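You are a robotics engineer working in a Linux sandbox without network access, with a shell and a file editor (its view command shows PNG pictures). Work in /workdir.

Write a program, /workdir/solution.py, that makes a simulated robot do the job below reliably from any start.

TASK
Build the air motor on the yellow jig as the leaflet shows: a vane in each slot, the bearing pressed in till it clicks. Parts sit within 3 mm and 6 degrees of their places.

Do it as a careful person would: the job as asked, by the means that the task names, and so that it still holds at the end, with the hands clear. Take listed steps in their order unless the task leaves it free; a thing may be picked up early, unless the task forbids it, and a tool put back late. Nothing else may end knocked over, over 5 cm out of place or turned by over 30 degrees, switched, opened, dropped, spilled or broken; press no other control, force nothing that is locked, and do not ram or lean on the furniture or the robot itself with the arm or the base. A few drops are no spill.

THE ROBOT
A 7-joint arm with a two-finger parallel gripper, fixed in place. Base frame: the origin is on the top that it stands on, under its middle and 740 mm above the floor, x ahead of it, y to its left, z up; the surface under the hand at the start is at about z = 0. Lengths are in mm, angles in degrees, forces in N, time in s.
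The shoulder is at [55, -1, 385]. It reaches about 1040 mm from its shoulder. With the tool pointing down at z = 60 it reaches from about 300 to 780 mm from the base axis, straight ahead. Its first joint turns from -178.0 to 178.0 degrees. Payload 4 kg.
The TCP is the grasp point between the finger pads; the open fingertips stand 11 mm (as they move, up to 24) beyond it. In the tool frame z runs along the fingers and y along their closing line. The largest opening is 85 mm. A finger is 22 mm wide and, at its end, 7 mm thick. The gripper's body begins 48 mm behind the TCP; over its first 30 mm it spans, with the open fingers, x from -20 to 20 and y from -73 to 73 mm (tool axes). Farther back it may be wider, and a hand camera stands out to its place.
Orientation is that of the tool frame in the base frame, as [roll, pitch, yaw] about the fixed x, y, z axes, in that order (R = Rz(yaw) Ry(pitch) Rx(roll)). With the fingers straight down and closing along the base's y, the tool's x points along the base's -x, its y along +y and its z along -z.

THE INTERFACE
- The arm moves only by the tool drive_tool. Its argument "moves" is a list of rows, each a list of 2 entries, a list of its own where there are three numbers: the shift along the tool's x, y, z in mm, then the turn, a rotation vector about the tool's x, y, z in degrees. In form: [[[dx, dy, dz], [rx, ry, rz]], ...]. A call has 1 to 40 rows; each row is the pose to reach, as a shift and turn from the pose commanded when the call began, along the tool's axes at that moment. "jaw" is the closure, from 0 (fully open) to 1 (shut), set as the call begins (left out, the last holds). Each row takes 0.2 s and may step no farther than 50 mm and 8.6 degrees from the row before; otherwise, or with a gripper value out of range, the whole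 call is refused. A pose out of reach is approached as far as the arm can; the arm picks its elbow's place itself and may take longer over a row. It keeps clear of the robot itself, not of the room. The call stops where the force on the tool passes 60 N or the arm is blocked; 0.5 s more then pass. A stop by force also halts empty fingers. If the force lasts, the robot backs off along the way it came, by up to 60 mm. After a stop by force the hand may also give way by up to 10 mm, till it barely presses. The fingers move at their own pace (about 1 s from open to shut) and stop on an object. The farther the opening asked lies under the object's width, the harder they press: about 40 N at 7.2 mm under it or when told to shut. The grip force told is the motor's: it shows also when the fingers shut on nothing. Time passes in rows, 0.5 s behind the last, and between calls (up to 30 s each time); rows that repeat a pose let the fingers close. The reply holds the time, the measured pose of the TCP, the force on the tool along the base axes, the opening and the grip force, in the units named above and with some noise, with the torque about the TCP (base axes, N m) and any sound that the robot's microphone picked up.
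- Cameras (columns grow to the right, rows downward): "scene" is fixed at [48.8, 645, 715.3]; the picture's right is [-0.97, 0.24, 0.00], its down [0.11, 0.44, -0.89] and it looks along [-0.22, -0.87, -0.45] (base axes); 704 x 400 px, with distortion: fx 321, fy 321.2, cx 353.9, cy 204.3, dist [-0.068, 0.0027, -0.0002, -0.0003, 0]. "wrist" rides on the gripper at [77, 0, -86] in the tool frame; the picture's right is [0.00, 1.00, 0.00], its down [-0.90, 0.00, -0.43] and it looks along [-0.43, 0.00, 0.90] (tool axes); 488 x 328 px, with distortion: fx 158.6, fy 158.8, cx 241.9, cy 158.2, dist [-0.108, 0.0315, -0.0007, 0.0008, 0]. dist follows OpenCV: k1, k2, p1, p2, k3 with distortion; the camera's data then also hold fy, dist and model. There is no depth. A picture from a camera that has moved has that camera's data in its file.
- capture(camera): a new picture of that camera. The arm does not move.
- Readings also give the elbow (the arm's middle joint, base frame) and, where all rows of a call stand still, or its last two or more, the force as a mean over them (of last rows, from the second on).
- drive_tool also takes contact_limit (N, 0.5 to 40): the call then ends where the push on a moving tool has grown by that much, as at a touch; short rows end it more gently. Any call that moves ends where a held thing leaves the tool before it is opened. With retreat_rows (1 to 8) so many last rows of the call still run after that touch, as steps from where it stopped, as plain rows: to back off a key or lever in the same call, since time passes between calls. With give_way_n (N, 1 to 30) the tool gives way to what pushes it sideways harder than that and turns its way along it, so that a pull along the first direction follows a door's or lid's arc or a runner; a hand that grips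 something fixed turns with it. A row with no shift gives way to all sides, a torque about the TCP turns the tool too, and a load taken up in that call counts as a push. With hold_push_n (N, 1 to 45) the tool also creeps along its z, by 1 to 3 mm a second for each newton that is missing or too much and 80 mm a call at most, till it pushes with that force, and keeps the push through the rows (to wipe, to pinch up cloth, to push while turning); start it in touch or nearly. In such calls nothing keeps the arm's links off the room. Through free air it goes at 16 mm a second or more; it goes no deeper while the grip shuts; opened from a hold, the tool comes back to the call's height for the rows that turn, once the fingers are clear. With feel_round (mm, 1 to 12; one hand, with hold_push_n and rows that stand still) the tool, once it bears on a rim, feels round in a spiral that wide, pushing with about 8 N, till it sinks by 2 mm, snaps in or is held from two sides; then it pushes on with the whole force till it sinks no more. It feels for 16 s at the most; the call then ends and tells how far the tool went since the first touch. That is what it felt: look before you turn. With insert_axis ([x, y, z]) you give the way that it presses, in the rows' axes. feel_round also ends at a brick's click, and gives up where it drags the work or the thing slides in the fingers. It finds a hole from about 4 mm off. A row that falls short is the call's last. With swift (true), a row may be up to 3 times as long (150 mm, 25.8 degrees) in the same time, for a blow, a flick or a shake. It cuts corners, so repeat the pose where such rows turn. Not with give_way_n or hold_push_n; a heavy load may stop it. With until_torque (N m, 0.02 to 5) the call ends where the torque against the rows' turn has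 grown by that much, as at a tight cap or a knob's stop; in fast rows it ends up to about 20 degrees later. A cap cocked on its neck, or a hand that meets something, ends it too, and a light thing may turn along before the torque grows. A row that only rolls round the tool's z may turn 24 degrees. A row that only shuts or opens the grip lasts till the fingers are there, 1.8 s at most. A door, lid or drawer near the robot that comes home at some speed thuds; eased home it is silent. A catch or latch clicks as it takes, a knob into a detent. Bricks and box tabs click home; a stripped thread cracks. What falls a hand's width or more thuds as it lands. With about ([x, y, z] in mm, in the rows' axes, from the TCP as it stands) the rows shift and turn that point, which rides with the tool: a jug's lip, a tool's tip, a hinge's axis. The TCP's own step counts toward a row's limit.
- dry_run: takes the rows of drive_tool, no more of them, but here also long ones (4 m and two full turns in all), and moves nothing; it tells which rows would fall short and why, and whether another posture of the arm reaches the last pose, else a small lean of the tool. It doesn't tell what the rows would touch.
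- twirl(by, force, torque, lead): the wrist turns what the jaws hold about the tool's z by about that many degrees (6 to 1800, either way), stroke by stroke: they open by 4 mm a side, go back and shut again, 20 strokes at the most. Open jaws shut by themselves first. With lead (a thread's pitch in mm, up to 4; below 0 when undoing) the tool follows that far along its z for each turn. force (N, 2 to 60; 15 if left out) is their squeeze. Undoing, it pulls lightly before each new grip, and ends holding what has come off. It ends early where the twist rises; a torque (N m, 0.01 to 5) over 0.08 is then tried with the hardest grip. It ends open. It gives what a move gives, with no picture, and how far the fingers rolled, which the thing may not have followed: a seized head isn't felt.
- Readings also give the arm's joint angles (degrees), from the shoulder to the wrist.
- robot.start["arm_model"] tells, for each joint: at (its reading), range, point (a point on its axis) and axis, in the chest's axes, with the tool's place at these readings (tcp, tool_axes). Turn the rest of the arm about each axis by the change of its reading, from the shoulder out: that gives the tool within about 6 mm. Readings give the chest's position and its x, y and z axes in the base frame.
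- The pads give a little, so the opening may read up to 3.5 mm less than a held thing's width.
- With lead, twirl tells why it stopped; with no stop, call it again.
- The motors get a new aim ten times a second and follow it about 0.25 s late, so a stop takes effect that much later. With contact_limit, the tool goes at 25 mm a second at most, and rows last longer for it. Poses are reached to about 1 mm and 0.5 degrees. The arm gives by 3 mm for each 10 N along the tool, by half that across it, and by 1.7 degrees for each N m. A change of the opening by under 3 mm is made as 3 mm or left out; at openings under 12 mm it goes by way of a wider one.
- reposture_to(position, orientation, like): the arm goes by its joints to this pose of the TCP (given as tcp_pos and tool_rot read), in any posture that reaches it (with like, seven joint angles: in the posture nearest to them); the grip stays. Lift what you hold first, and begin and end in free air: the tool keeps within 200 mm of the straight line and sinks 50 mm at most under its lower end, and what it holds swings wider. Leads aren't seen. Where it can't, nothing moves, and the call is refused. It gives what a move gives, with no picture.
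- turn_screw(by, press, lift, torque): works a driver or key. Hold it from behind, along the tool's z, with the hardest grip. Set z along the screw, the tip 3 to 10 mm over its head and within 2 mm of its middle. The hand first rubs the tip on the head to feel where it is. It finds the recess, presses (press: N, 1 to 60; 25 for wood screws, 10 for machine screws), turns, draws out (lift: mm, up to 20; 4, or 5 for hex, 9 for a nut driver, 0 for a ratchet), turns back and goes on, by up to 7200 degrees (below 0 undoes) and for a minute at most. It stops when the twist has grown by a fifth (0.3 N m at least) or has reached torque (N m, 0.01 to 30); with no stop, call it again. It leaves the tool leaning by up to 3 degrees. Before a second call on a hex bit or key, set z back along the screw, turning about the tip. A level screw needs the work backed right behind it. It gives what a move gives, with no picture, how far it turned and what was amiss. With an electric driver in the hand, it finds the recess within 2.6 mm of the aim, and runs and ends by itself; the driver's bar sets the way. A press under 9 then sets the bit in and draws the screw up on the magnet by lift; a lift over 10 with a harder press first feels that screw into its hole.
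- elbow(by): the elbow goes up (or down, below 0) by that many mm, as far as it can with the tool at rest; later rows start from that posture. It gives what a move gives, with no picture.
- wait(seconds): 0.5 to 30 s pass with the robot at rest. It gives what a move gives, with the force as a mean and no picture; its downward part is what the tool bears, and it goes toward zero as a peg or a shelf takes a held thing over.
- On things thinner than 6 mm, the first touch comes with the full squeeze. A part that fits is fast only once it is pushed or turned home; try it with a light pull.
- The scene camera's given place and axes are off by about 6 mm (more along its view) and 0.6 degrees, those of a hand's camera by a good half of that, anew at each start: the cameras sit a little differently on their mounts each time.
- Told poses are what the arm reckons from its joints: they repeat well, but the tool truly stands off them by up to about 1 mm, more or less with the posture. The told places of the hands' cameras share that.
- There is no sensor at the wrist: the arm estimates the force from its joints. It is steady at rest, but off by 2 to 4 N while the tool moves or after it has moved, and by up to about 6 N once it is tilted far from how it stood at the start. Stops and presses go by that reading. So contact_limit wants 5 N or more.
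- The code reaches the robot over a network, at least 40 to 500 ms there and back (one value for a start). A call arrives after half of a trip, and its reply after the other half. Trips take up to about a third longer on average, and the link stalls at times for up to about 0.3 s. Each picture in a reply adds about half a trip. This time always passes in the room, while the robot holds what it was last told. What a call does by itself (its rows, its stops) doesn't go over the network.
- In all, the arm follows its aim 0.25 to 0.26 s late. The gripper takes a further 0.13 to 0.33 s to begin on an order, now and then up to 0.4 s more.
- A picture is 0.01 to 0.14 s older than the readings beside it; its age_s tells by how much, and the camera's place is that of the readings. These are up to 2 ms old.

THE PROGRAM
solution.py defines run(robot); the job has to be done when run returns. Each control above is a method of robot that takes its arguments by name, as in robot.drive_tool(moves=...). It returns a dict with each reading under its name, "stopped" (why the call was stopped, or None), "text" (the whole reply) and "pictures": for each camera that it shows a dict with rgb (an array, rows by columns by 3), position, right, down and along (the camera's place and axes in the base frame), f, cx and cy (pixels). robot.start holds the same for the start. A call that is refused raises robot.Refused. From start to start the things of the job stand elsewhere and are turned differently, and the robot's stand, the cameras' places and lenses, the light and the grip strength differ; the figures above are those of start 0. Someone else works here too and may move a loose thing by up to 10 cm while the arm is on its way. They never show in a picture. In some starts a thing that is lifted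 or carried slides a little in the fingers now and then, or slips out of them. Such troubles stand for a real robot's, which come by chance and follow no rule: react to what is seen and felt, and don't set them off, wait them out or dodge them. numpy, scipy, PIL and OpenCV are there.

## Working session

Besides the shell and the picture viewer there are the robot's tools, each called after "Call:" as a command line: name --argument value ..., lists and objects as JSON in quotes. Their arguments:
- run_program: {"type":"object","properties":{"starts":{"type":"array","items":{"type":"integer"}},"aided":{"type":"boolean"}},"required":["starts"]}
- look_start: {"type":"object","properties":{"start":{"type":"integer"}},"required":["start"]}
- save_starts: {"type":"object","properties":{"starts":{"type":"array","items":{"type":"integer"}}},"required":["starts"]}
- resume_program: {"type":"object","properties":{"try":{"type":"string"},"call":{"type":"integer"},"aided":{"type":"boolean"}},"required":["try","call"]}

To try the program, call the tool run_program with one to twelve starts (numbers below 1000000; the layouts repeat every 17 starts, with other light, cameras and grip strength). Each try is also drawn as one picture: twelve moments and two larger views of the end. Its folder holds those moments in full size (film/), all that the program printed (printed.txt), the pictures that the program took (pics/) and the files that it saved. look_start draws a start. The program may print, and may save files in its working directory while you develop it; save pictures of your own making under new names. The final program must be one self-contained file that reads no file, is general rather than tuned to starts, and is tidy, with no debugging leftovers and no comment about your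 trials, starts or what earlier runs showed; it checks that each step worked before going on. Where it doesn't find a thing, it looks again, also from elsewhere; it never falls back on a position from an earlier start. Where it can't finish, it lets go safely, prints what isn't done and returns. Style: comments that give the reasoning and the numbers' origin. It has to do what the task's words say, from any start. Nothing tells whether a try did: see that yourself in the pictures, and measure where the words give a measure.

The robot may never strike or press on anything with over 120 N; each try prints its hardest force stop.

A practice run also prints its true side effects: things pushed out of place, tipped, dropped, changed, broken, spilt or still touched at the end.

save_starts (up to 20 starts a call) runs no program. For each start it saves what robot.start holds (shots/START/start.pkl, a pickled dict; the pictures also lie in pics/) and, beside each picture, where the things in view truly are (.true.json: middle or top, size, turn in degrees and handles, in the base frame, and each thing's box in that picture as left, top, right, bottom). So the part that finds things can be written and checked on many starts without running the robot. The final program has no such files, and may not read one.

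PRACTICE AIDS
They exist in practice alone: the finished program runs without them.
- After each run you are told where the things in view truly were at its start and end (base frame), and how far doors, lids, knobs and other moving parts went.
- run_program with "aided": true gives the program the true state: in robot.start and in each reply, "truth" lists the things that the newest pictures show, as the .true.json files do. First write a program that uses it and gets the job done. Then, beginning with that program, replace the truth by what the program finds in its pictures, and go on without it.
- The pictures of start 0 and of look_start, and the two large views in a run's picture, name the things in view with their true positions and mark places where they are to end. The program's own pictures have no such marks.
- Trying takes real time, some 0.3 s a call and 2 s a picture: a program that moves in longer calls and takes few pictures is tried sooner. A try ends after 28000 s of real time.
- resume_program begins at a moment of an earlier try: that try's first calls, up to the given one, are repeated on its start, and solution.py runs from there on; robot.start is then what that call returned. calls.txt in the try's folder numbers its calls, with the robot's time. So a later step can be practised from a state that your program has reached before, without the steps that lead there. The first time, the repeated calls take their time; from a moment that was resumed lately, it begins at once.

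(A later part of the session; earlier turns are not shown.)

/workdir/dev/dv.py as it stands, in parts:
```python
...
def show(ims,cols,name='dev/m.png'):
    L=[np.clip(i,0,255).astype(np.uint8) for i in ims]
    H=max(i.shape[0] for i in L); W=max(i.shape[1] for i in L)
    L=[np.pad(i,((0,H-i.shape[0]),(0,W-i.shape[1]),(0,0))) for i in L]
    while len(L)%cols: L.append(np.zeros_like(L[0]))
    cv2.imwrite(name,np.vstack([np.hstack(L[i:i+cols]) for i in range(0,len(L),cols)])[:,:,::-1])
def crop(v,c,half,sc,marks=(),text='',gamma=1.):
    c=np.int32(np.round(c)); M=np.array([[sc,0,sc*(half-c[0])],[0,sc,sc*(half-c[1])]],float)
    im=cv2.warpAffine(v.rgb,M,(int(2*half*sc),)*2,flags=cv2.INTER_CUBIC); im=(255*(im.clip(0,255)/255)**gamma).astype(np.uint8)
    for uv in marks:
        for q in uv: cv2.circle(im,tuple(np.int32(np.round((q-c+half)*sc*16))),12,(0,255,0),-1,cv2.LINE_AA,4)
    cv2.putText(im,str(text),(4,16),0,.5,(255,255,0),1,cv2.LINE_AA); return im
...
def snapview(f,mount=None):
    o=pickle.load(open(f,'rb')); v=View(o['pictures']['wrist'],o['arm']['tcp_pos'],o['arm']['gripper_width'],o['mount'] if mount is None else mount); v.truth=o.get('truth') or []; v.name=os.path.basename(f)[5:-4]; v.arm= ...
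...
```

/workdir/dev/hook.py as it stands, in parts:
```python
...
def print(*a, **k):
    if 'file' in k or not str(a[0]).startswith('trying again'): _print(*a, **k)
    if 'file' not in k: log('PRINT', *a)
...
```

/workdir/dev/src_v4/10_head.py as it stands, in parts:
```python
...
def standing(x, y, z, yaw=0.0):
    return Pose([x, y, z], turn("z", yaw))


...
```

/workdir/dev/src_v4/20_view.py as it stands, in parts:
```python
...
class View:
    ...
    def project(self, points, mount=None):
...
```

```bash
cd /workdir; cat src/37_chart.py; sed -n 1,400p runs/049_start65/calls.txt | awk 'NR>180' | cut -c1-200 | tail -75
```

```text
# ---------------------------------------------------------------- the bench from above

class Chart:
    """Top-down maps of the bench, blended from several views. A thing is sharp in the map
    that is made for the height of its top; what lies higher or lower is smeared."""
    CELL = 1.5

    def __init__(self, views, jig):
        self.views, self.jig, self.maps = views, jig, {}
        x, y = np.meshgrid(np.arange(-450, 600, self.CELL), np.arange(-400, 350, self.CELL))
        self.points = jig(np.dstack([x, y, np.zeros_like(x)]))
        self.free = np.hypot(self.points[..., 0], self.points[..., 1]) > STAND_R + 10
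        self.leaflet = self.find_leaflet()

    def level(self, z):
        if z not in self.maps:
            points = self.points[::4, ::4] + z * UP     # in between, the pixels are interpolated
            columns, rows = np.float32(np.indices(self.free.shape)[::-1] / 4)
            sums, weights = 0.0, 0.0
            for view in self.views:
                eye = view.camera().p
                steepness = (eye[2] - z) / np.linalg.norm(points - eye, axis=-1)
                fine = cv2.remap(np.float32(np.dstack([view.project(points), steepness])),
                                 columns, rows, cv2.INTER_LINEAR, borderMode=cv2.BORDER_REPLICATE)
                pixels = np.ascontiguousarray(fine[..., :2])
                weight = cv2.remap(view.clear, pixels, None, cv2.INTER_NEAREST) * fine[..., 2] ** 6
                sums += weight[..., None] * cv2.remap(view.colours, pixels, None, cv2.INTER_LINEAR)
                weights += weight
            # What no view shows is filled with the bench's grey.
            self.maps[z] = channels_of((sums + 100 * 1e-4) / (weights + 1e-4)[..., None])
        return self.maps[z]

    def find_leaflet(self):
        """The pose of the middle of the leaflet's lower edge, or None. Its drawings would
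        pass for parts, so it is struck from the area that is searched."""
        paper = (self.level(8.0)["b"] > 135) & self.free
        paper[:int(480 / self.CELL)] = False        # it stands behind the jig
        patches = blobs(paper, 3000)
        if not patches:
            return None
        hull = cv2.convexHull(np.int32(max(patches, key=len)))
        cover = cv2.fillConvexPoly(np.zeros(paper.shape, np.uint8), hull, 1)
        self.free &= cv2.dilate(cover, np.ones((9, 9))) == 0
        ends = cv2.approxPolyDP(hull, 5.0, True)[:, 0]
        # The outline runs anticlockwise, so the lower edge is the side that gains most x.
        k = np.argmax(np.roll(ends[:, 0], -1) - ends[:, 0])
        left, right = (self.points[row, column] for column, row in np.roll(ends, -k, 0)[:2])
        return standing(*(left + right) / 2, bearing_of(right - left))

    def template(self, half, values_at):
        x, y = np.meshgrid(*[np.arange(-(half // self.CELL), half // self.CELL + 1) * self.CELL] * 2)
        return values_at(x, y)

    def matches(self, image, templates, count):
        """The places where one of the templates (NaN: doesn't matter) fits best, each as
        (score, point, which template). The score is the correlation; a floor under the
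        image's spread keeps faint stains from scoring like real things."""
        image, scores = np.float32(image), []
        for template in templates:
            inside = np.float32(np.isfinite(template)) / np.isfinite(template).sum()
            pattern = np.nan_to_num((template - np.nanmean(template)) / np.nanstd(template))
            mean = cv2.filter2D(image, -1, inside)
            spread = np.maximum(cv2.filter2D(image * image, -1, inside) - mean * mean, 0)
            scores.append(cv2.filter2D(image, -1, pattern * inside) / np.sqrt(spread + 15.0 ** 2))
        best = np.max(scores, 0) * self.free
        peaks = np.argwhere((best == ndimage.maximum_filter(best, 15)) & (best > 0.1))
        peaks = sorted(map(tuple, peaks), key=lambda peak: -best[peak])[:count]
        return [(float(best[peak]), self.points[peak], int(np.argmax([s[peak] for s in scores])))
                for peak in peaks]

    def round_things(self, z, channel, profile, count=3):
        """Matches a profile of (outer radius, value) steps."""
        radii, values = np.transpose(profile)
        template = self.template(radii[-1], lambda x, y: np.append(values, np.nan)[
            np.searchsorted(radii, np.hypot(x, y))])
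        return [(score, point) for score, point, _ in
                self.matches(self.level(z)[channel], [template], count)]

    def oblong_things(self, image, half_x, half_y, count=3):
        """Matches a bright rectangle with a dark border, turned every way."""
        def turned(x, y, angle):
            u, v, _ = np.abs(np.dstack([x, y, 0 * x]) @ turn("z", angle)).transpose(2, 0, 1)
            beyond = np.maximum(u - half_x, v - half_y)
            return np.where(beyond < 8.0, beyond < 0.0, np.nan)

        angles = np.arange(0.0, 180.0, 5.0 if half_x > 50 else 15.0)
        templates = [self.template(np.hypot(half_x, half_y) + 8, lambda x, y: turned(x, y, angle))
                     for angle in angles]
        return [(score, standing(*point, self.jig.yaw + angles[k]))
                for score, point, k in self.matches(image, templates, count)]

    def tinted(self, z, redness, tolerance):
        """100 where the map is a brown or orange with this share of red over green."""
        level = self.level(z)
        red, yellow = level["red"] / (level["r"] + 10), level["yellow"] / (level["r"] + 10)
        return 100 * np.exp(-((red - redness) / tolerance) ** 2 - ((yellow - 0.2) / 0.17) ** 2)
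326 779.8 s drive_tool
327 784.4 s drive_tool
328 785.8 s drive_tool
329 790.4 s drive_tool
330 791.8 s drive_tool
331 796.0 s drive_tool
332 800.6 s drive_tool
333 804.3 s drive_tool
334 805.5 s drive_tool
335 806.9 s drive_tool
336 809.9 s drive_tool
337 810.0 s capture
338 813.6 s drive_tool
339 813.7 s capture
340 817.2 s drive_tool
341 817.3 s capture
342 821.4 s drive_tool
343 821.5 s capture
344 823.1 s drive_tool
345 827.7 s drive_tool
346 829.1 s drive_tool
347 833.7 s drive_tool
348 835.1 s drive_tool
349 840.1 s drive_tool
350 843.6 s drive_tool
351 845.0 s drive_tool
352 846.0 s drive_tool
353 848.7 s drive_tool
354 848.8 s capture
355 852.5 s drive_tool
356 852.6 s capture
357 856.0 s drive_tool
358 856.1 s capture
359 860.1 s drive_tool
360 860.2 s capture
361 864.3 s drive_tool
362 864.4 s capture
363 868.4 s drive_tool
364 868.5 s capture
365 870.8 s drive_tool
366 875.4 s drive_tool
367 875.5 s capture
368 880.1 s drive_tool
369 884.7 s drive_tool
370 884.8 s capture
371 887.9 s drive_tool
372 888.0 s capture
373 890.1 s drive_tool
374 890.2 s capture
375 893.3 s drive_tool
376 893.4 s capture
377 896.0 s drive_tool
378 896.1 s capture
379 899.2 s drive_tool
380 899.3 s capture
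381 901.9 s drive_tool
382 902.0 s capture
383 904.9 s drive_tool
384 905.0 s capture
385 911.3 s drive_tool
386 911.4 s capture
387 915.5 s drive_tool
388 915.6 s capture
389 917.8 s drive_tool
390 922.4 s drive_tool
391 922.5 s capture
392 926.7 s drive_tool
393 931.3 s drive_tool
394 931.4 s capture
395 932.9 s drive_tool
396 933.0 s capture
397 934.4 s drive_tool
398 934.5 s capture
399 939.2 s drive_tool
400 943.8 s drive_tool
```

```bash
cd /workdir; ls runs/049_start65/film; ls runs/049_start65 | tail -50; cat runs/049_start65/printed.txt | tail
```

```text
00_0s.png
01_38s.png
02_77s.png
03_107s.png
04_160s.png
05_231s.png
06_337s.png
07_473s.png
08_661s.png
09_774s.png
10_911s.png
11_1066s.png
snap_108_views_of-look_into_motor.pkl
snap_109_views_of-look_into_motor.pkl
snap_110_views_of-measure.pkl
snap_111_views_of-measure.pkl
snap_112_views_of-look_into_motor.pkl
snap_113_views_of-look_into_motor.pkl
snap_114_views_of-measure.pkl
snap_115_views_of-measure.pkl
snap_116_views_of-measure.pkl
snap_117_views_of-measure.pkl
snap_118_views_of-measure.pkl
snap_119_look_down_on-survey.pkl
snap_120_look_down_on-survey.pkl
snap_121_look_down_on-survey.pkl
snap_122_look_down_on-survey.pkl
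snap_123_look_down_on-survey.pkl
snap_124_look_down_on-survey.pkl
snap_125_look_down_on-survey.pkl
snap_126_look_down_on-survey.pkl
snap_127_views_of-measure.pkl
snap_128_views_of-measure.pkl
snap_129_views_of-measure.pkl
snap_130_views_of-measure.pkl
snap_131_views_of-measure.pkl
snap_132_views_of-measure.pkl
snap_133_views_of-measure.pkl
snap_134_views_of-measure.pkl
snap_135_views_of-measure.pkl
snap_136_views_of-measure.pkl
snap_137_views_of-measure.pkl
snap_138_views_of-measure.pkl
snap_139_look_down_on-survey.pkl
snap_140_look_down_on-survey.pkl
snap_141_look_down_on-survey.pkl
snap_142_look_down_on-survey.pkl
snap_143_look_down_on-survey.pkl
snap_144_look_down_on-survey.pkl
snap_145_look_down_on-survey.pkl
snap_146_look_down_on-survey.pkl
snap_147_look_down_on-survey.pkl
snap_148_views_of-measure.pkl
snap_149_views_of-measure.pkl
snap_150_views_of-measure.pkl
snap_151_views_of-measure.pkl
snap_152_views_of-measure.pkl
snap_153_views_of-measure.pkl
snap_154_views_of-measure.pkl
snap_155_views_of-measure.pkl
snap_156_views_of-measure.pkl
solution.py
Stopped: can't find the vane. Not done: vanes, end plate, bearing, pressing the bearing in.
```

```bash
cd /workdir; cat dev/dv.py; cat dev/mk.sh; cat dev/final.sh; ls dev | tr '\n' ' '; head -30 runs/049_start65/log.txt | cut -c1-220
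```

```text
import glob,pickle,json,time,sys,os
exec(''.join(open(f).read() for f in sorted(glob.glob('/workdir/src/[1-8]*.py'))))
np.set_printoptions(suppress=True,linewidth=200)
def old(d,n,mount=np.zeros(6)):
    o=pickle.load(open(f'{d}/snap_{n}.pkl','rb')); return View(o['pictures']['wrist'],o['arm']['tcp_pos'],o['arm']['gripper_width'],mount)
def startview(s):
    o=pickle.load(open(f'shots/{s}/start.pkl','rb')); return View(o['pictures']['wrist'],o['tcp_pos'],o['gripper_width'],np.zeros(6))
def show(ims,cols,name='dev/m.png'):
    L=[np.clip(i,0,255).astype(np.uint8) for i in ims]
    H=max(i.shape[0] for i in L); W=max(i.shape[1] for i in L)
    L=[np.pad(i,((0,H-i.shape[0]),(0,W-i.shape[1]),(0,0))) for i in L]
    while len(L)%cols: L.append(np.zeros_like(L[0]))
    cv2.imwrite(name,np.vstack([np.hstack(L[i:i+cols]) for i in range(0,len(L),cols)])[:,:,::-1])
def crop(v,c,half,sc,marks=(),text='',gamma=1.):
    c=np.int32(np.round(c)); M=np.array([[sc,0,sc*(half-c[0])],[0,sc,sc*(half-c[1])]],float)
    im=cv2.warpAffine(v.rgb,M,(int(2*half*sc),)*2,flags=cv2.INTER_CUBIC); im=(255*(im.clip(0,255)/255)**gamma).astype(np.uint8)
    for uv in marks:
        for q in uv: cv2.circle(im,tuple(np.int32(np.round((q-c+half)*sc*16))),12,(0,255,0),-1,cv2.LINE_AA,4)
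    cv2.putText(im,str(text),(4,16),0,.5,(255,255,0),1,cv2.LINE_AA); return im
def marks(v,model,pose):
    out=[]
    for e in model:
        p,n,s=edge_in_view(v,e,pose); out.append(p[s])
    return out
def ortho(v,pose,half,res):
    g=np.arange(-half,half+1e-6,res); X,Y=np.meshgrid(g,-g)
    uv=v.project(pose(np.stack([X,Y,0*X],-1))).astype(np.float32); return cv2.remap(v.rgb,uv[...,0],uv[...,1],cv2.INTER_CUBIC)
def snapview(f,mount=None):
    o=pickle.load(open(f,'rb')); v=View(o['pictures']['wrist'],o['arm']['tcp_pos'],o['arm']['gripper_width'],o['mount'] if mount is None else mount); v.truth=o.get('truth') or []; v.name=os.path.basename(f)[5:-4]; v.arm=o['arm']; return v
class Data:
    def __init__(s,n):
        s.n=n; s.d=[d for d in glob.glob(f'runs/01[123]_start{n}')][0]
        p,y,s.mount=pickle.load(open(s.d+'/jig.pkl','rb')); s.jig=standing(*p,y)
        s.survey=[snapview(f) for f in sorted(glob.glob(s.d+'/snap_*survey.pkl'))]
        s.T={}; s.vanes={}
        for v in s.survey:
            for t in v.truth:
                if t['name']=='fibre vane': s.vanes[tuple(t['centre'])]=t
                else: s.T[t['name']]=t
    def close(s,k): return [snapview(f) for f in sorted(glob.glob(s.d+f'/snap_{k}[0-9].pkl'))]
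    def calib(s): return [snapview(f,s.mount) for f in sorted(glob.glob(s.d+'/snap_*measure_jig.pkl'))]
NAME=dict(R='slotted rotor',C='motor cylinder',E='end plate',B='rotor bearing',V='vane rack',K='rotor block',L='leaflet')

def log(*a): print(*a)
def truth(*a): return ''
import re
def run_jig(d):
    l=[l for l in open(d+'/log.txt') if '] jig ' in l][0]; m=re.search(r'jig \[([^\]]*)\] (\S+)',l)
    J=standing(*map(float,m[1].split()),float(m[2]))
    for f in sorted(glob.glob(d+'/snap_*survey.pkl'))[:8]:
        for t in pickle.load(open(f,'rb')).get('truth') or []:
            if t['name']=='leaflet': return J if J.inverse()(t['centre'])[1]>0 else standing(*J.p,J.yaw+180)
def groups(d,tag):
    F=sorted(glob.glob(d+'/snap_*.pkl')); G=[]; ends={int(l[1:l.index(']')]) for l in open(d+'/log.txt') if '] '+tag in l}
    cur=[]
    for f in F:
        n=int(f.split('snap_')[1][:3]) if f.split('snap_')[1][:3].isdigit() else -1
        cur=cur+[f] if ('survey' if tag=='survey' else 'views_of-measure') in f else []
        if n in ends and cur: G.append(cur if tag=='survey' else cur[-3:]); cur=[]
    return G
def things(V):
    T={}; vanes=[]
    for v in V:
        for t in v.truth:
            if t['name']=='fibre vane':
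                if not any(np.linalg.norm(np.subtract(t['centre'],u['centre']))<2 for u in vanes): vanes.append(t)
            else: T[t['name']]=t
    return T,vanes
KINDS={k.name:k for k in (ROTOR,CYLINDER,PLATE,BEARING,VANE)}
TN={'rotor': 'slotted rotor', 'cylinder': 'motor cylinder', 'end plate': 'end plate', 'bearing': 'rotor bearing', 'vane': 'fibre vane'}
def odd_cases(pat='runs/027_*'):
    out=[]
    for d in sorted(glob.glob(pat)):
        for l in open(d+'/log.txt'):
            m=re.match(r'\[(\d+)\] CASE ([a-z ]+) \[.*\] (\d+) (\d+)',l)
            if m and int(m[4]):
                V=[snapview(glob.glob(f'{d}/snap_{n:03d}*')[0]) for n in range(int(m[1])-int(m[4])+1,int(m[1])+1)]
                T=[t for v in V for t in v.truth if t['name']==TN[m[2]]]
                if T: out.append((d[9:],KINDS[m[2]],V,T[0]))
    return out
#!/bin/bash
# usage: mk.sh [experiment file]  -> solution.py with dev hooks
cd /workdir; cat src/[1-8]*.py dev/hook.py $1 > solution.py; python3 -m py_compile solution.py && echo built
#!/bin/bash
# final build: no dev lines, no hook
cd /workdir; cat src/[1-8]*.py | grep -v '# dev$' > solution.py; python3 -m py_compile solution.py && echo built final; grep -n 'log(\|truth\|# dev' solution.py
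dv.py e1.py e10.py e11.py e12.py e13.py e14.py e15.py e16.py e17.py e18.py e19.py e2.py e20.py e21.py e22.py e3.py e4.py e5.py e6.py e7.py e8.py e9.py ed.py final.sh fix1.pkl hook.py joints.py lay.py lib0.py lib1.py m.png m1.png mk.sh mont.py mount1.pkl moved.py moved2.py ov.py ov_s.png ov_w.png prof.pkl prof2.pkl radii.py seat.py src_v1 src_v2 src_v3 src_v4 strays.pkl sum.py sum2.py t1.py t10.py t11.py t12.py t13.py t14.py t15.py t16.py t17.py t18.py t19.py t2.py t20.py t21.py t22.py t23.py t24.py t25.py t26.py t27.py t28.py t29.py t3.py t30.py t31.py t32.py t33.py t34.py t35.py t36.py t37.py t38.py t39.py t4.py t40.py t41.py t42.py t43.py t44.py t45.py t46.py t47.py t48.py t49.py t5.py t50.py t51.py t52.py t53.py t54.py t55.py t6.py t7.py t8.py var.py vis0.py yaws.py yaws2.py [8] jig [ 452.7 -183.4    0. ] 134.8 mount [ 0.   2.4  2.1 -0.2 -0.2 -0. ] share 0.93
[16] survey {'rotor': [0.87, 0.68], 'cylinder': [0.82, 0.53], 'end plate': [0.86, 0.5], 'bearing': [0.61, 0.29], 'vane': [0.47, 0.47], 'rack': [0.76, 0.22], 'block': [0.84, 0.47]}
[18] measure rotor [ 570.4 -202.5   38. ] 13.3 share 0.80  | true-est [ 0.6 -0.5  0. ] yaw -0 tilt 0 [0.8, 0.8, 0.49]
[18] route rotor w 35.4 56 to [ 452.7 -183.4   20. ] [(-10, 0), (55, 0)]
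[18] take: left -0.5 err [-0.  -0.7 -0.5] F [0.1, 0.8, 0.2]
[18]   shut 35.9
[19]   hold first share 0.60 shift [-0.  -0.3  0. ] turn [-0.   0.  -0.4] | true-est [-0.2 -0.1  0. ] yaw -0 tilt 0
[19] set_in rotor 0 left -0.2 err [-0.4 -0.2] F [-1.3, 0.5, 0.7]
[21] measure rotor [ 452.7 -183.8   57.5] 14.9 share 0.83  | true-est [ 0.3 -0.2  0.5] yaw -1 tilt 0 [0.83, 0.82, 0.54]
[23] measure cylinder [478.4 -26.6  19. ] 165.9 share 0.97  | true-est [-0.4 -0.4  0. ] yaw -1 tilt 0 [0.97, 0.97, 0.47]
[23] route cylinder w 54 74 to [ 452.7 -183.4   42. ] [(-85, 0), (85, 0)]
[23] take: left -0.7 err [-0.5 -0.2 -0.7] F [0.7, 0.5, -1.1]
[23]   shut 54.0
[24]   hold first share 0.84 shift [-0.3  0.1 -0. ] turn [-0.  -0.   0.9] | true-est [ 0.  -0.4  0. ] yaw -1 tilt 0
[24]   short: [64.9 48.6 65.2] stopped in row 12: the held thing left the tool; the commanded pose is now the measured on [-16.3, 50.2, 2.6, 97.9, -3.9, 31.8, 39.4] 
[24] PRINT trying again: stopped in row 12: the held thing left the tool; the commanded pose is now the measured one
[26] measure cylinder [483.7  -6.4  46.2] -25.8 share 0.30 tilt 90 roll 55 | true-est [  55.3 -135.6  -27.2] yaw -73 tilt 0 [0.15, 0.17, 0.21, 0.27, 0.26, 0.3, 0.25]
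[34] survey {'cylinder': [0.84, 0.63], 'end plate': [0.85, 0.52], 'bearing': [0.6, 0.28], 'vane': [0.27, 0.24], 'rack': [0.67, 0.32], 'block': [0.84, 0.44]}
[36] measure cylinder [ 539.1 -141.4   19. ] -98.9 share 0.98  | true-est [-0.1 -0.6 -0. ] yaw -0 tilt 0 [0.98, 0.98, 0.98]
[38] measure rotor [ 452.6 -184.3   58.3] 14.9 share 0.80  | true-est [ 0.4  0.3 -0.3] yaw -1 tilt 0 [0.8, 0.8, 0.56]
[38] route cylinder w 54 74 to [ 452.7 -183.4   42. ] [(-23, 0), (40, 0)]
[38] take: left -0.4 err [-0.1 -0.  -0.4] F [0.2, -0.2, -0.8]
[38]   shut 54.0
[39]   hold first share 0.72 shift [-0.7  0.2 -0. ] turn [-0.   0.   1.1] | true-est [-0.2 -0.8 -0. ] yaw -0 tilt 0
[39]   short: [ 74.3 -11.3  51.2] stopped in row 4: the held thing left the tool; the commanded pose is now the measured one [-4.9, 49.5, 21.1, 99.3, -27.6, 36.3, 14.4] 
[39] PRINT trying again: stopped in row 4: the held thing left the tool; the commanded pose is now the measured one
[41] measure cylinder [ 468.3 -175.    63.8] -41.6 share 0.46 tilt 90 roll 2 | true-est [ 72.7  32.  -44.8] yaw -57 tilt 0 [0.29, 0.29, 0.31, 0.44, 0.34, 0.46, 0.37]
[45] measure cylinder [ 470.9 -180.9   65.3] -54.2 share 0.40 tilt 90 roll 54 | true-est [ 70.1  37.9 -46.3] yaw -45 tilt 0 [0.28, 0.25, 0.21, 0.36, 0.29, 0.4, 0.38]
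[46]   elbow [13.3, 42.1, 18.4, 120.9, 64.5, 30.9, -144.9] [ 0.1 -0.2  0.2]
[47] measure cylinder [ 443.3 -184.   120.9] -42.9 share 0.62 tilt 90 roll 10 | true-est [  97.7   41.  -101.9] yaw -56 tilt 0 [0.49, 0.43, 0.42, 0.6, 0.42, 0.62, 0.55]
```

```bash
cd /workdir; sed -n 30,62p runs/049_start65/log.txt | cut -c1-220; cat > dev/t56.py <<'E'
exec(open('dev/dv.py').read())
d='runs/049_start65'
ims=[]
for n in range(116,157):
    v=snapview(glob.glob(f'{d}/snap_{n:03d}*')[0])
    T={t['name']:t for t in v.truth}
    print(n,v.name[:22],np.round(v.arm['tcp_pos']),np.round(v.arm['tool_rot']),round(v.arm['clock']),[ (k,np.round(T[k]['centre'])) for k in ('leaflet','end plate') if k in T])
E
python3 dev/t56.py
```

```text
[47] measure cylinder [ 443.3 -184.   120.9] -42.9 share 0.62 tilt 90 roll 10 | true-est [  97.7   41.  -101.9] yaw -56 tilt 0 [0.49, 0.43, 0.42, 0.6, 0.42, 0.62, 0.55]
[47] route cylinder w 54 72 to [552.  -84.6   0. ] [(71, -45), (-1, 45)]
[47]   elbow [-60.3, 42.4, -13.6, 120.2, 112.5, -33.6, -32.2] [ 0.  -0.3  0.1]
[47] take: left 0.2 err [-0.5 -0.3  0.2] F [2.1, 0.0, -1.2]
[47]   shut 0.0
[47] PRINT trying again: the fingers didn't shut on the cylinder
[47]   elbow [24.9, 63.4, 49.1, 87.7, 174.8, -67.1, -116.4] [ 0.1 -0.1  0. ]
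[47]   unwind [-25.0, 16.5, -1.0, 90.8, 0.4, 72.6, -0.4] [-0.3 -0.2 -0.1]
[49] measure cylinder [ 460.6 -189.9   80.8] -93.2 share 0.57 tilt 46 roll 6 | true-est [ 80.4  46.9 -61.8] yaw -6 tilt 0 [0.32, 0.31, 0.29, 0.22, 0.57, 0.43, 0.49]
[53] measure cylinder [ 470.9 -180.7   64.5] -53.7 share 0.40 tilt 90 roll 66 | true-est [ 70.1  37.7 -45.5] yaw -45 tilt 0 [0.27, 0.27, 0.24, 0.4, 0.3, 0.4, 0.36]
[55] measure cylinder [ 465.3 -190.9   86.7] -44.9 share 0.47 tilt 90 roll 62 | true-est [ 75.7  47.9 -67.7] yaw -54 tilt 0 [0.22, 0.26, 0.25, 0.31, 0.25, 0.47, 0.29]
[59] measure cylinder [ 466.1 -201.9   93.1] 28.4 share 0.40 tilt 90 roll 9 | true-est [ 74.9  58.9 -74.1] yaw -127 tilt 0 [0.25, 0.2, 0.22, 0.32, 0.25, 0.4, 0.29]
[61] measure cylinder [ 461.9 -208.6  121.9] 82.5 share 0.37  | true-est [  79.1   65.6 -102.9] yaw 178 tilt 0 [0.29, 0.2, 0.23, 0.37, 0.36, 0.35, 0.32]
[69] survey {'cylinder': [0.86, 0.64], 'end plate': [0.86, 0.52], 'bearing': [0.63, 0.29], 'vane': [0.23, 0.22], 'rack': [0.66, 0.31], 'block': [0.84, 0.44]}
[71] measure cylinder [ 541.4 -142.6   19. ] -99.7 share 0.99  | true-est [-0.4 -0.4 -0. ] yaw 1 tilt 0 [0.99, 0.99, 0.99]
[73] measure rotor [ 452.7 -184.    57.9] 14.6 share 0.82  | true-est [0.3 0.  0.1] yaw -1 tilt 0 [0.81, 0.82, 0.56]
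[73] route cylinder w 54 74 to [ 452.7 -183.4   42. ] [(-23, 0), (40, 0)]
[73] take: left -0.4 err [-0.2 -0.1 -0.4] F [1.6, 0.2, 0.8]
[73]   shut 54.0
[74]   hold first share 0.73 shift [-1.   0.2 -0. ] turn [ 0.  -0.   0.5] | true-est [-0.4 -0.4 -0. ] yaw 1 tilt 0
[74] set_in cylinder 0 left 0.1 err [-0.6 -0.4] F [-0.1, 0.1, -2.9]
[76] measure cylinder [ 452.7 -183.1   61.3] -46.0 share 0.90  | true-est [ 0.3  0.1 -0.3] yaw 2 tilt 0 [0.9, 0.89, 0.74]
[78] motor [ 0.5 -0.5] yaw 0.0 share 0.83 litter 0 [] | V 
[80] measure rack [ 407.6 -389.3    0. ] 109.2 share 0.88
[80] route vane w 3.0 14.0 to [ 465.  -180.5   49.8] [(62, 0), (38, 0)]
[80] take: left 0.1 err [-0.4  0.1  0.1] F [1.3, -0.6, 0.0]
[80]   shut 3.3
[80]   short: [-25.2  -9.6 -21.7] stopped in row 5: the held thing left the tool; the commanded pose is now the measured one [-43.8, 48.4, -5.0, 101.5, 7.4, 30.3, 52.4] 
[80] PRINT trying again: stopped in row 5: the held thing left the tool; the commanded pose is now the measured one
[82] motor [ 0.3 -0.2] yaw -1.0 share 0.87 litter 0 [] | V 
[84] measure rack [ 407.7 -389.     0. ] 109.1 share 0.89
[87] measure vane [ 378.2 -304.    25. ] -160.9 share 1.02  | true-est [-0.2  0.  -0. ] yaw -1 tilt 0 [0.43, 0.42, 0.46, 1.02]
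[87] route vane w 3.0 14.0 to [ 456.3 -171.4   49.8] [(64, 0), (-84, 0)]
116 116_views_of-measure [ 446. -484.  111.] [180.   0. -51.] 864 [('end plate', array([ 725., -509.,    8.]))]
117 117_views_of-measure [ 426. -482.  111.] [ 180.   -0. -142.] 868 [('end plate', array([ 725., -509.,    8.]))]
118 118_views_of-measure [ 447. -465.  111.] [-180.    0.   38.] 875 [('end plate', array([ 725., -509.,    8.]))]
119 119_look_down_on-surve [320.  14. 193.] [-180.   -0.    3.] 885 [('leaflet', array([649.,  75., 133.])), ('end plate', array([ 725., -509.,    8.]))]
120 120_look_down_on-surve [ 227. -210.  204.] [-180.   10.  -52.] 888 [('end plate', array([ 725., -509.,    8.]))]
121 121_look_down_on-surve [ 285. -252.  177.] [180. -15. -48.] 890 [('end plate', array([ 725., -509.,    8.]))]
122 122_look_down_on-surve [ 448. -100.  177.] [-180.  -15.  -14.] 893 [('leaflet', array([649.,  75., 133.])), ('end plate', array([ 725., -509.,    8.]))]
123 123_look_down_on-surve [ 592. -235.  177.] [-180.  -15.  -24.] 896 [('leaflet', array([649.,  75., 133.])), ('end plate', array([ 725., -509.,    8.]))]
124 124_look_down_on-surve [ 425. -394.  176.] [180. -15. -47.] 899 [('end plate', array([ 725., -509.,    8.]))]
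125 125_look_down_on-surve [ 565. -510.  177.] [-180.  -15.  -45.] 902 [('end plate', array([ 725., -509.,    8.]))]
126 126_look_down_on-surve [ 720. -359.  177.] [180. -15. -29.] 905 [('leaflet', array([649.,  75., 133.])), ('end plate', array([ 725., -509.,    8.]))]
127 127_views_of-measure [ 538. -227.  111.] [180.   0. -26.] 911 [('leaflet', array([649.,  75., 133.])), ('end plate', array([ 725., -509.,    8.]))]
128 128_views_of-measure [ 501. -240.  112.] [ 180.    0. -115.] 916 [('leaflet', array([649.,  75., 133.])), ('end plate', array([ 725., -509.,    8.]))]
129 129_views_of-measure [ 524. -190.  112.] [-180.    0.   64.] 922 [('leaflet', array([649.,  75., 133.])), ('end plate', array([ 725., -509.,    8.]))]
130 130_views_of-measure [471. 276. 194.] [-180.   30.  150.] 931 [('leaflet', array([613., 105., 133.])), ('end plate', array([ 725., -509.,    8.]))]
131 131_views_of-measure [472. 276. 194.] [-180.   30.  150.] 933 [('leaflet', array([613., 105., 133.])), ('end plate', array([ 725., -509.,    8.]))]
132 132_views_of-measure [472. 276. 194.] [-180.   30.  150.] 934 [('leaflet', array([613., 105., 133.])), ('end plate', array([ 725., -509.,    8.]))]
133 133_views_of-measure [414. -16. 112.] [180.   0.  -3.] 944 [('leaflet', array([ 666., -161.,  133.])), ('end plate', array([ 725., -509.,    8.]))]
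134 134_views_of-measure [385. -42. 112.] [180.   0. -92.] 948 [('leaflet', array([ 666., -161.,  133.])), ('end plate', array([ 725., -509.,    8.]))]
135 135_views_of-measure [388.  14. 112.] [-180.    0.   87.] 955 [('leaflet', array([ 666., -161.,  133.])), ('end plate', array([ 725., -509.,    8.]))]
136 136_views_of-measure [ 747. -507.  114.] [180. -30. -36.] 965 [('leaflet', array([ 972., -490.,  133.])), ('end plate', array([ 716., -542.,    8.]))]
137 137_views_of-measure [ 724. -501.  109.] [-180.  -40.  -66.] 969 [('leaflet', array([ 971., -496.,  133.])), ('end plate', array([ 716., -542.,    8.]))]
138 138_views_of-measure [ 735. -488.  108.] [180. -40.  -6.] 972 [('leaflet', array([ 971., -496.,  133.])), ('end plate', array([ 716., -542.,    8.]))]
139 139_look_down_on-surve [308. 106. 193.] [180.   0.  23.] 984 [('end plate', array([ 716., -542.,    8.]))]
140 140_look_down_on-surve [ 297. -117.  204.] [-180.   10.  -26.] 987 [('end plate', array([ 716., -542.,    8.]))]
141 141_look_down_on-surve [ 142. -256.  193.] [180.   0. -72.] 990 [('end plate', array([ 716., -542.,    8.]))]
142 142_look_down_on-surve [ 286. -395.  177.] [-180.  -15.  -60.] 992 [('end plate', array([ 716., -542.,    8.]))]
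143 143_look_down_on-surve [ 432. -248.  176.] [180. -15. -34.] 996 [('end plate', array([ 716., -542.,    8.]))]
144 144_look_down_on-surve [ 554. -136.  177.] [180. -15. -15.] 998 [('end plate', array([ 716., -542.,    8.]))]
145 145_look_down_on-surve [ 581. -382.  176.] [-180.  -15.  -36.] 1001 [('leaflet', array([ 971., -496.,  133.])), ('end plate', array([ 716., -542.,    8.]))]
146 146_look_down_on-surve [ 437. -552.  177.] [180. -15. -56.] 1004 [('end plate', array([ 716., -542.,    8.]))]
147 147_look_down_on-surve [ 710. -505.  170.] [180. -25. -38.] 1008 [('leaflet', array([ 971., -496.,  133.])), ('end plate', array([ 716., -542.,    8.]))]
148 148_views_of-measure [ 529. -230.  112.] [180.  -0. -26.] 1015 [('end plate', array([ 716., -542.,    8.]))]
149 149_views_of-measure [ 492. -243.  112.] [-180.    0. -116.] 1019 [('end plate', array([ 716., -542.,    8.]))]
150 150_views_of-measure [ 516. -192.  112.] [-180.    0.   64.] 1026 [('end plate', array([ 716., -542.,    8.]))]
151 151_views_of-measure [394.  37. 112.] [-180.    0.    6.] 1033 [('end plate', array([ 716., -542.,    8.]))]
152 152_views_of-measure [363.  62. 112.] [180.   0.  96.] 1037 [('end plate', array([ 716., -542.,    8.]))]
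153 153_views_of-measure [369.   5. 112.] [-180.    0.  -84.] 1044 [('end plate', array([ 716., -542.,    8.]))]
154 154_views_of-measure [398. -40. 112.] [180.   0.  -7.] 1050 [('end plate', array([ 716., -542.,    8.]))]
155 155_views_of-measure [374.  -8. 112.] [-180.    0.   83.] 1054 [('end plate', array([ 716., -542.,    8.]))]
156 156_views_of-measure [367. -64. 112.] [-180.    0.  -97.] 1062 [('end plate', array([ 716., -542.,    8.]))]
```

```bash
cd /workdir; cat > dev/t56.py <<'E'
exec(open('dev/dv.py').read())
d='runs/049_start65'
ims=[]
P=standing(508,-215,8,145)
for n in (127,128,129,148,149,150):
    v=snapview(glob.glob(f'{d}/snap_{n:03d}*')[0])
    ims.append(crop(v,v.project(P([0,0,19])),40,5,text=n))
show(ims,3)
E
python3 dev/t56.py; grep -h 'measure vane' runs/0[34]*/log.txt | cut -c1-200 | awk '{print}' | sed 's/^\[[0-9]*\] measure vane//' | tail -120
```

```text
 [ 599.6 -353.7   25. ] 73.5 share 0.94  | true-est [-0.6 -0.3 -0. ] yaw -2 tilt 0 [0.38, 0.36, 0.94]
 [ 437.2 -203.2   20.5] -30.9 share 0.43 tilt 90 roll 0 | true-est [ 42.8 -28.8   4.5] yaw 90 tilt 0 [0.43, 0.43, 0.34]
 [463.7 -67.8   9.5] 45.2 share 0.89 tilt 90 roll 0 | true-est [-0.7 -1.2  0.5] yaw -1 tilt 90 [0.89, 0.4]
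 [474.9 -57.    5. ] -48.3 share 0.58 tilt 90 roll 90 | true-est [ 1.1  0.  -0. ] yaw -89 tilt 90 [0.52, 0.58]
 [533.2  11.3   9.5] 106.0 share 0.76 tilt 90 roll 90 | true-est [ 0.8 -1.3 -4.5] yaw 88 tilt 90 [0.49, 0.76]
 [ 599.8 -458.3   25. ] -138.4 share 0.90  | true-est [ 0.2  0.3 -0. ] yaw -1 tilt 0 [0.42, 0.37, 0.9]
 [ 598.4 -458.5   25. ] -138.6 share 0.93  | true-est [ 0.6  0.5 -0. ] yaw -0 tilt 0 [0.38, 0.21, 0.93]
 [ 210.3 -666.9   25. ] 170.8 share 1.04  | true-est [-0.3 -0.1 -0. ] yaw 0 tilt 0 [0.42, 0.3, 1.04]
 [ 204.8 -701.8   25. ] 170.8 share 1.04  | true-est [ 0.2 -0.2 -0. ] yaw 0 tilt 0 [0.39, 0.23, 1.04]
 [ 625.2 -439.7   25. ] 69.8 share 0.90  | true-est [-1.2 -0.3 -0. ] yaw 0 tilt 0 [0.3, 0.24, 0.9]
 [ 617.1 -424.8   25. ] 70.1 share 1.00  | true-est [ 0.9  0.8 -0. ] yaw -0 tilt 0 [0.27, 0.26, 1.0]
 [ 600.7 -458.8   25. ] -138.7 share 0.88  | true-est [ 0.3 -0.2 -0. ] yaw -0 tilt 0 [0.35, 0.3, 0.88]
 [ 616.9 -424.7   25. ] 70.1 share 1.05  | true-est [ 0.1  0.7 -0. ] yaw -0 tilt 0 [0.29, 0.33, 1.05]
 [ 598.9 -459.5   25. ] -138.4 share 0.93  | true-est [0.1 0.5 0. ] yaw -1 tilt 0 [0.42, 0.37, 0.93]
 [ 204.7 -703.2   25. ] 170.9 share 0.87  | true-est [ 0.3  0.2 -0. ] yaw 0 tilt 0 [0.4, 0.46, 0.87]
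 [ 617.3 -424.3   25. ] 70.1 share 1.01  | true-est [-0.3 -0.7 -0. ] yaw -0 tilt 0 [0.35, 0.15, 1.01]
 [ 712.3 -477.9   16.8] 160.5 share 0.52 tilt 90 roll 90 | true-est [-21.3  11.9  21.2] yaw 84 tilt 0 [0.49, 0.52, 0.25]
 [ 669.1 -459.7   17.6] 160.1 share 0.33 tilt 90 roll 90 | true-est [21.9 -6.3 20.4] yaw 84 tilt 0 [0.28, 0.33, 0.27]
 [ 361.5 -399.7    1.5] -89.6 share 0.36 tilt 90 roll 0 | true-est [ 87.5 133.7  59.5] yaw -16 tilt 0 [0.36, 0.32]
 [ 372.9 -404.7    9.5] 57.7 share 0.38 tilt 90 roll 0 | true-est [ 76.1 138.7  51.5] yaw 16 tilt 0 [0.38, 0.3]
 [388.5 -84.   30.5] 135.3 share 0.53 tilt 90 roll 0 | true-est [  55.5 -161.    30.5] yaw -1 tilt 0 [0.53, 0.3]
 [ 717.6 -462.2   25. ] 70.1 share 0.37  | true-est [-26.6  -3.8  13. ] yaw -6 tilt 0 [0.33, 0.1, 0.19, 0.37]
 [353.3 -42.5  27.7] -47.1 share 0.27 tilt 90 roll 90 | true-est [  90.7 -202.5   33.3] yaw 1 tilt 0 [0.21, 0.27]
 [389.4 -62.5  29.8] 133.9 share 0.51 tilt 90 roll 90 | true-est [  54.6 -182.5   31.2] yaw 0 tilt 0 [0.47, 0.51]
 [389.4 -62.6  29.2] -45.8 share 0.49 tilt 90 roll 90 | true-est [  54.6 -182.4   31.8] yaw -0 tilt 0 [0.47, 0.49]
 [ 616.9 -424.5   25. ] 70.2 share 1.07  | true-est [ 0.1  0.5 -0. ] yaw -0 tilt 0 [0.38, 0.2, 0.5, 1.07]
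 [ 616.9 -424.1   25. ] 70.1 share 1.14  | true-est [ 0.1  0.1 -0. ] yaw -0 tilt 0 [0.37, 0.18, 0.51, 1.14]
 [ 390.1 -379.8   20.5] -163.9 share 0.36 tilt 90 roll 0 | true-est [ 22.9 -26.2   4.5] yaw 3 tilt 0 [0.36, 0.26, 0.08, 0.25]
 [ 533.7 -238.3    5. ] -35.9 share 0.92 tilt 90 roll 90 | true-est [ 0.3 -0.7 -0. ] yaw -3 tilt 90 [0.43, 0.92, 0.27]
 [ 593.  -127.2    5. ] -36.1 share 0.79 tilt 90 roll 90 | true-est [ 1.  -0.8 -0. ] yaw -90 tilt 90 [0.35, 0.79, 0.14]
 [ 664.1 -375.3   25. ] 49.1 share 0.33  | true-est [ 26.9 -23.7  -0. ] yaw -0 tilt 0 [0.27, 0.18, 0.04, 0.33]
 [ 715.4 -135.7    1.5] -0.4 share 0.98 tilt 90 roll 0 | true-est [ 0.6 -0.3  0.5] yaw 0 tilt 90 [0.98, 0.36, 0.16]
 [ 453.1 -310.5    1.5] 59.3 share 0.96 tilt 90 roll 0 | true-est [-0.1 -0.5  0.5] yaw -0 tilt 90 [0.96, 0.39, 0.3]
 [ 664.1 -375.4   25. ] 49.1 share 0.98  | true-est [-0.1  0.4 -0. ] yaw -0 tilt 0 [0.28, 0.2, 0.5, 0.98]
 [ 598.3 -458.1   25. ] -138.4 share 0.89  | true-est [ 0.7  0.1 -0. ] yaw -1 tilt 0 [0.4, 0.25, 0.41, 0.89]
 [ 663.6 -375.    25. ] 49.1 share 1.11  | true-est [-0.6  0.  -0. ] yaw -0 tilt 0 [0.3, 0.53, 0.46, 1.11]
 [ 681.1 -370.6   20.5] -131.5 share 0.32 tilt 90 roll 0 | true-est [ 36.9 -51.4   4.5] yaw 1 tilt 0 [0.32, 0.24, 0.09, 0.28]
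 [ 674.8 -304.6    1.5] 75.1 share 0.96 tilt 90 roll 0 | true-est [ 0.2 -0.4  0.5] yaw -0 tilt 90 [0.96, 0.42, 0.24]
 [ 665.4 -373.5   25. ] 50.1 share 1.09  | true-est [ 0.6 -0.5 -0. ] yaw -0 tilt 0 [0.19, 0.29, 0.55, 1.09]
 [ 649.1 -356.3   20.5] -130.3 share 0.61 tilt 90 roll 0 | true-est [-0.1  0.3  0.5] yaw 2 tilt 90 [0.61, 0.31, 0.3, 0.36]
 [ 203.6 -701.4   25. ] 170.6 share 1.05  | true-est [ 1.4 -0.6 -0. ] yaw 0 tilt 0 [0.4, 0.38, 0.47, 1.05]
 [ 204.1 -700.9   25. ] 170.7 share 0.98  | true-est [ 0.9 -0.1 -0. ] yaw -1 tilt 0 [0.33, 0.39, 0.43, 0.98]
 [ 624.2 -441.2   25. ] 69.9 share 0.80  | true-est [-1.2  1.2 -0. ] yaw 0 tilt 0 [0.25, 0.23, 0.42, 0.8]
 [ 616.7 -425.5   25. ] 70.0 share 1.07  | true-est [ 0.3  0.5 -0. ] yaw -0 tilt 1 [0.26, 0.12, 0.52, 1.07]
 [ 524.7 -364.2   25. ] 45.1 share 0.31  | true-est [ 26.3 -25.8  -0. ] yaw -0 tilt 0 [0.25, 0.18, 0.05, 0.31]
 [ 528.7 -269.2    1.5] 23.1 share 0.96 tilt 90 roll 0 | true-est [0.3 0.2 0.5] yaw 1 tilt 90 [0.96, 0.39, 0.04]
 [ 488.8 -419.1   13. ] -103.2 share 0.47 tilt 90 roll 90 | true-est [ 54.2 -10.9  12. ] yaw 1 tilt 0 [0.45, 0.47, 0.15, 0.28]
 [ 566.2 -302.2    1.5] 166.5 share 0.95 tilt 90 roll 0 | true-est [-0.2  0.2  0.5] yaw 0 tilt 90 [0.95, 0.4, 0.14]
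 [ 603.7 -458.1   20.5] 76.8 share 0.33 tilt 90 roll 0 | true-est [44.3  5.1  4.5] yaw 1 tilt 0 [0.33, 0.24, 0.04, 0.29]
 [ 535.5 -234.     9.5] -46.5 share 0.83 tilt 90 roll 0 | true-est [-1.5 -1.   0.5] yaw -0 tilt 90 [0.83, 0.54, 0.14]
 [ 613.5 -445.1   25. ] 78.0 share 1.09  | true-est [-0.5  0.1  0. ] yaw -0 tilt 0 [0.2, 0.2, 0.57, 1.09]
 [ 541.1 -408.    25. ] 55.3 share 0.79  | true-est [-0.1  0.  -0. ] yaw -1 tilt 0 [0.27, 0.24, 0.35, 0.79]
 [ 599.6 -448.9   25. ] 55.2 share 1.05  | true-est [ 0.4 -0.1 -0. ] yaw -0 tilt 0 [0.26, 0.24, 0.52, 1.05]
 [ 599.9 -448.9   25. ] 55.3 share 0.91  | true-est [ 0.1 -0.1 -0. ] yaw 1 tilt 0 [0.33, 0.24, 0.41, 0.91]
 [ 575.4 -431.5   25. ] -138.4 share 0.25  | true-est [ 24.6 -27.5  -0. ] yaw -1 tilt 0 [0.24, 0.12, 0.0, 0.25]
 [ 583.5 -369.4    1.5] 43.9 share 0.82 tilt 90 roll 0 | true-est [ 0.5 -0.6  0.5] yaw 0 tilt 90 [0.82, 0.42, 0.25]
 [ 423.3 -423.3    1.5] 133.5 share 0.86 tilt 90 roll 0 | true-est [ 0.7 -0.7  0.5] yaw 1 tilt 90 [0.86, 0.39, 0.39]
 [ 598.5 -457.7   25. ] -138.4 share 1.12  | true-est [ 0.5 -0.3 -0. ] yaw 0 tilt 0 [0.23, 0.17, 0.54, 1.12]
 [ 598.3 -457.2   25. ] -138.4 share 0.99  | true-est [ 0.7  0.2 -0. ] yaw 0 tilt 0 [0.34, 0.39, 0.47, 0.99]
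 [ 204.9 -701.8   25. ] 170.7 share 1.10  | true-est [ 0.1 -0.2 -0. ] yaw 0 tilt 0 [0.34, 0.27, 0.5, 1.1]
 [ 205.1 -701.4   25. ] 170.7 share 1.05  | true-est [-0.1 -0.6 -0. ] yaw 0 tilt 1 [0.29, 0.27, 0.36, 1.05]
 [ 617.5 -424.8   25. ] 70.1 share 1.05  | true-est [ 0.5 -0.2 -0. ] yaw -0 tilt 0 [0.33, 0.29, 0.44, 1.05]
 [ 448.3 -287.9   25. ] 45.3 share 1.15  | true-est [ 0.7  0.9 -0. ] yaw -1 tilt 0 [0.42, 0.46, 0.6, 1.15]
 [ 493.3 -351.8   20.5] 43.2 share 0.38 tilt 90 roll 0 | true-est [ 31.7 -12.2   4.5] yaw 2 tilt 0 [0.38, 0.17, 0.09, 0.32]
 [ 449.5 -182.6    8.1] -12.8 share 0.93 tilt 69 roll 0 | true-est [ 0.5 -0.4 -1.1] yaw -4 tilt 73 [0.93, 0.39, 0.24]
 [ 474.2 -167.8    1.5] 10.6 share 0.92 tilt 90 roll 0 | true-est [ 0.8 -0.2  0.5] yaw 0 tilt 90 [0.92, 0.49, 0.16]
 [ 419.  -300.3   25. ] 73.2 share 0.79  | true-est [-0.   0.3 -0. ] yaw -0 tilt 0 [0.17, 0.26, 0.27, 0.79]
 [ 599.2 -448.5   25. ] 55.2 share 1.05  | true-est [ 0.8 -0.5 -0. ] yaw -0 tilt 0 [0.26, 0.24, 0.57, 1.05]
 [ 600.  -458.3   25. ] -138.3 share 0.96  | true-est [-1.   0.3 -0. ] yaw -1 tilt 0 [0.26, 0.11, 0.48, 0.96]
 [ 599.7 -457.7   25. ] -138.5 share 0.86  | true-est [-0.7  0.7 -0. ] yaw -1 tilt 0 [0.31, 0.3, 0.48, 0.86]
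 [ 205.2 -702.3   25. ] 171.0 share 1.11  | true-est [-0.2 -0.7 -0. ] yaw 0 tilt 0 [0.3, 0.35, 0.56, 1.11]
 [ 204.8 -701.9   25. ] 170.9 share 0.76  | true-est [-0.8 -1.1 -0. ] yaw 0 tilt 3 [0.26, 0.18, 0.3, 0.76]
 [ 523.2 -402.5   25. ] 69.7 share 0.79  | true-est [-0.2 -0.5  0. ] yaw 0 tilt 0 [0.42, 0.38, 0.26, 0.79]
 [ 624.  -440.3   25. ] 69.7 share 0.81  | true-est [-0.   0.3  0. ] yaw 0 tilt 0 [0.23, 0.21, 0.36, 0.81]
 [ 448.7 -213.2   25. ] 58.8 share 0.85  | true-est [-0.7  0.2 -0. ] yaw -2 tilt 4 [0.4, 0.46, 0.48, 0.85]
 [ 436.2 -205.5   20.5] 148.7 share 0.49 tilt 90 roll 0 | true-est [ 43.8 -26.5   4.5] yaw -90 tilt 0 [0.49, 0.49, 0.4, 0.38]
 [ 434.6 -261.     1.5] -24.1 share 0.89 tilt 90 roll 0 | true-est [0.4 0.  0.5] yaw 1 tilt 90 [0.89, 0.54, 0.2]
 [ 540.8 -268.7   25. ] 58.9 share 0.93  | true-est [ 0.2 -0.3 -0. ] yaw 1 tilt 1 [0.28, 0.21, 0.48, 0.93]
 [ 617.7 -425.1   25. ] 70.1 share 1.06  | true-est [ 0.3  0.1 -0. ] yaw -0 tilt 0 [0.39, 0.21, 0.53, 1.06]
 [ 617.1 -425.1   25. ] 70.0 share 1.07  | true-est [-0.1  0.1 -0. ] yaw -0 tilt 0 [0.43, 0.24, 0.58, 1.07]
 [ 490.5 -349.1   20.5] 41.9 share 0.39 tilt 90 roll 0 | true-est [-14.5  35.1   0.5] yaw 42 tilt 90 [0.39, 0.21, 0.19, 0.35]
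 [ 476.8 -313.7   20.5] 82.9 share 0.74 tilt 90 roll 0 | true-est [-0.8 -0.3  0.5] yaw 1 tilt 90 [0.74, 0.45, 0.1, 0.35]
 [ 546.  -326.3   19. ] 43.9 share 0.87  | true-est [-1.   0.3 -0. ] yaw -1 tilt 0 [0.36, 0.33, 0.87, 0.34]
 [ 612.7 -445.9   25. ] 77.9 share 0.88  | true-est [-0.7  0.9 -0. ] yaw 0 tilt 2 [0.22, 0.17, 0.43, 0.88]
 [ 378.2 -304.    25. ] -160.9 share 1.02  | true-est [-0.2  0.  -0. ] yaw -1 tilt 0 [0.43, 0.42, 0.46, 1.02]
 [ 421.  -479.3   19.6] -69.6 share 0.43 tilt 82 roll 82 | true-est [ 87.  264.3   7.4] yaw 35 tilt 1 [0.39, 0.43, 0.16, 0.25]
 [ 508.2 -214.    27. ] 137.3 share 0.56  | true-est [-0.2 -1.   0. ] yaw 8 tilt 1 [0.43, 0.36, 0.56]
 [466. 217.  99.] 168.3 share 0.31  | true-est [ -10. -388.  -38.] yaw 86 tilt 0 [0.26, 0.3, 0.31]
 [390.  -14.9  29.1] 45.4 share 0.47 tilt 90 roll 90 | true-est [  66.  -156.1   31.9] yaw 29 tilt 0 [0.46, 0.47, 0.14]
 [ 715.3 -518.9   19. ] 28.4 share 0.41  | true-est [-207.3  303.9    8. ] yaw -63 tilt 1 [0.02, 0.03, 0.41]
 [ 512.7 -208.9    9.5] -35.6 share 0.43 tilt 90 roll 0 | true-est [-4.7 -6.1 17.5] yaw 1 tilt 1 [0.43, 0.41, 0.36]
 [354.2  30.   30.4] -47.4 share 0.34 tilt 90 roll 90 | true-est [ 101.8 -201.    30.6] yaw -59 tilt 0 [0.3, 0.34, 0.3]
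 [367.7 -34.   30.5] 133.5 share 0.44 tilt 90 roll 0 | true-est [  88.3 -137.    30.5] yaw -60 tilt 0 [0.44, 0.43, 0.32]
 [ 664.5 -375.3   25. ] 48.8 share 1.01  | true-est [-0.5 -0.7 -0. ] yaw 0 tilt 0 [0.24, 0.23, 0.51, 1.01]
 [ 664.6 -375.2   25. ] 48.8 share 1.01  | true-est [-0.6  0.2 -0. ] yaw 0 tilt 0 [0.26, 0.24, 0.54, 1.01]
 [ 624.1 -440.    25. ] 69.8 share 0.94  | true-est [-1.1  0.   0. ] yaw 0 tilt 0 [0.28, 0.29, 0.4, 0.94]
 [ 623.6 -439.9   25. ] 69.9 share 0.87  | true-est [ 0.4 -0.1 -0. ] yaw 0 tilt 0 [0.25, 0.2, 0.32, 0.87]
```

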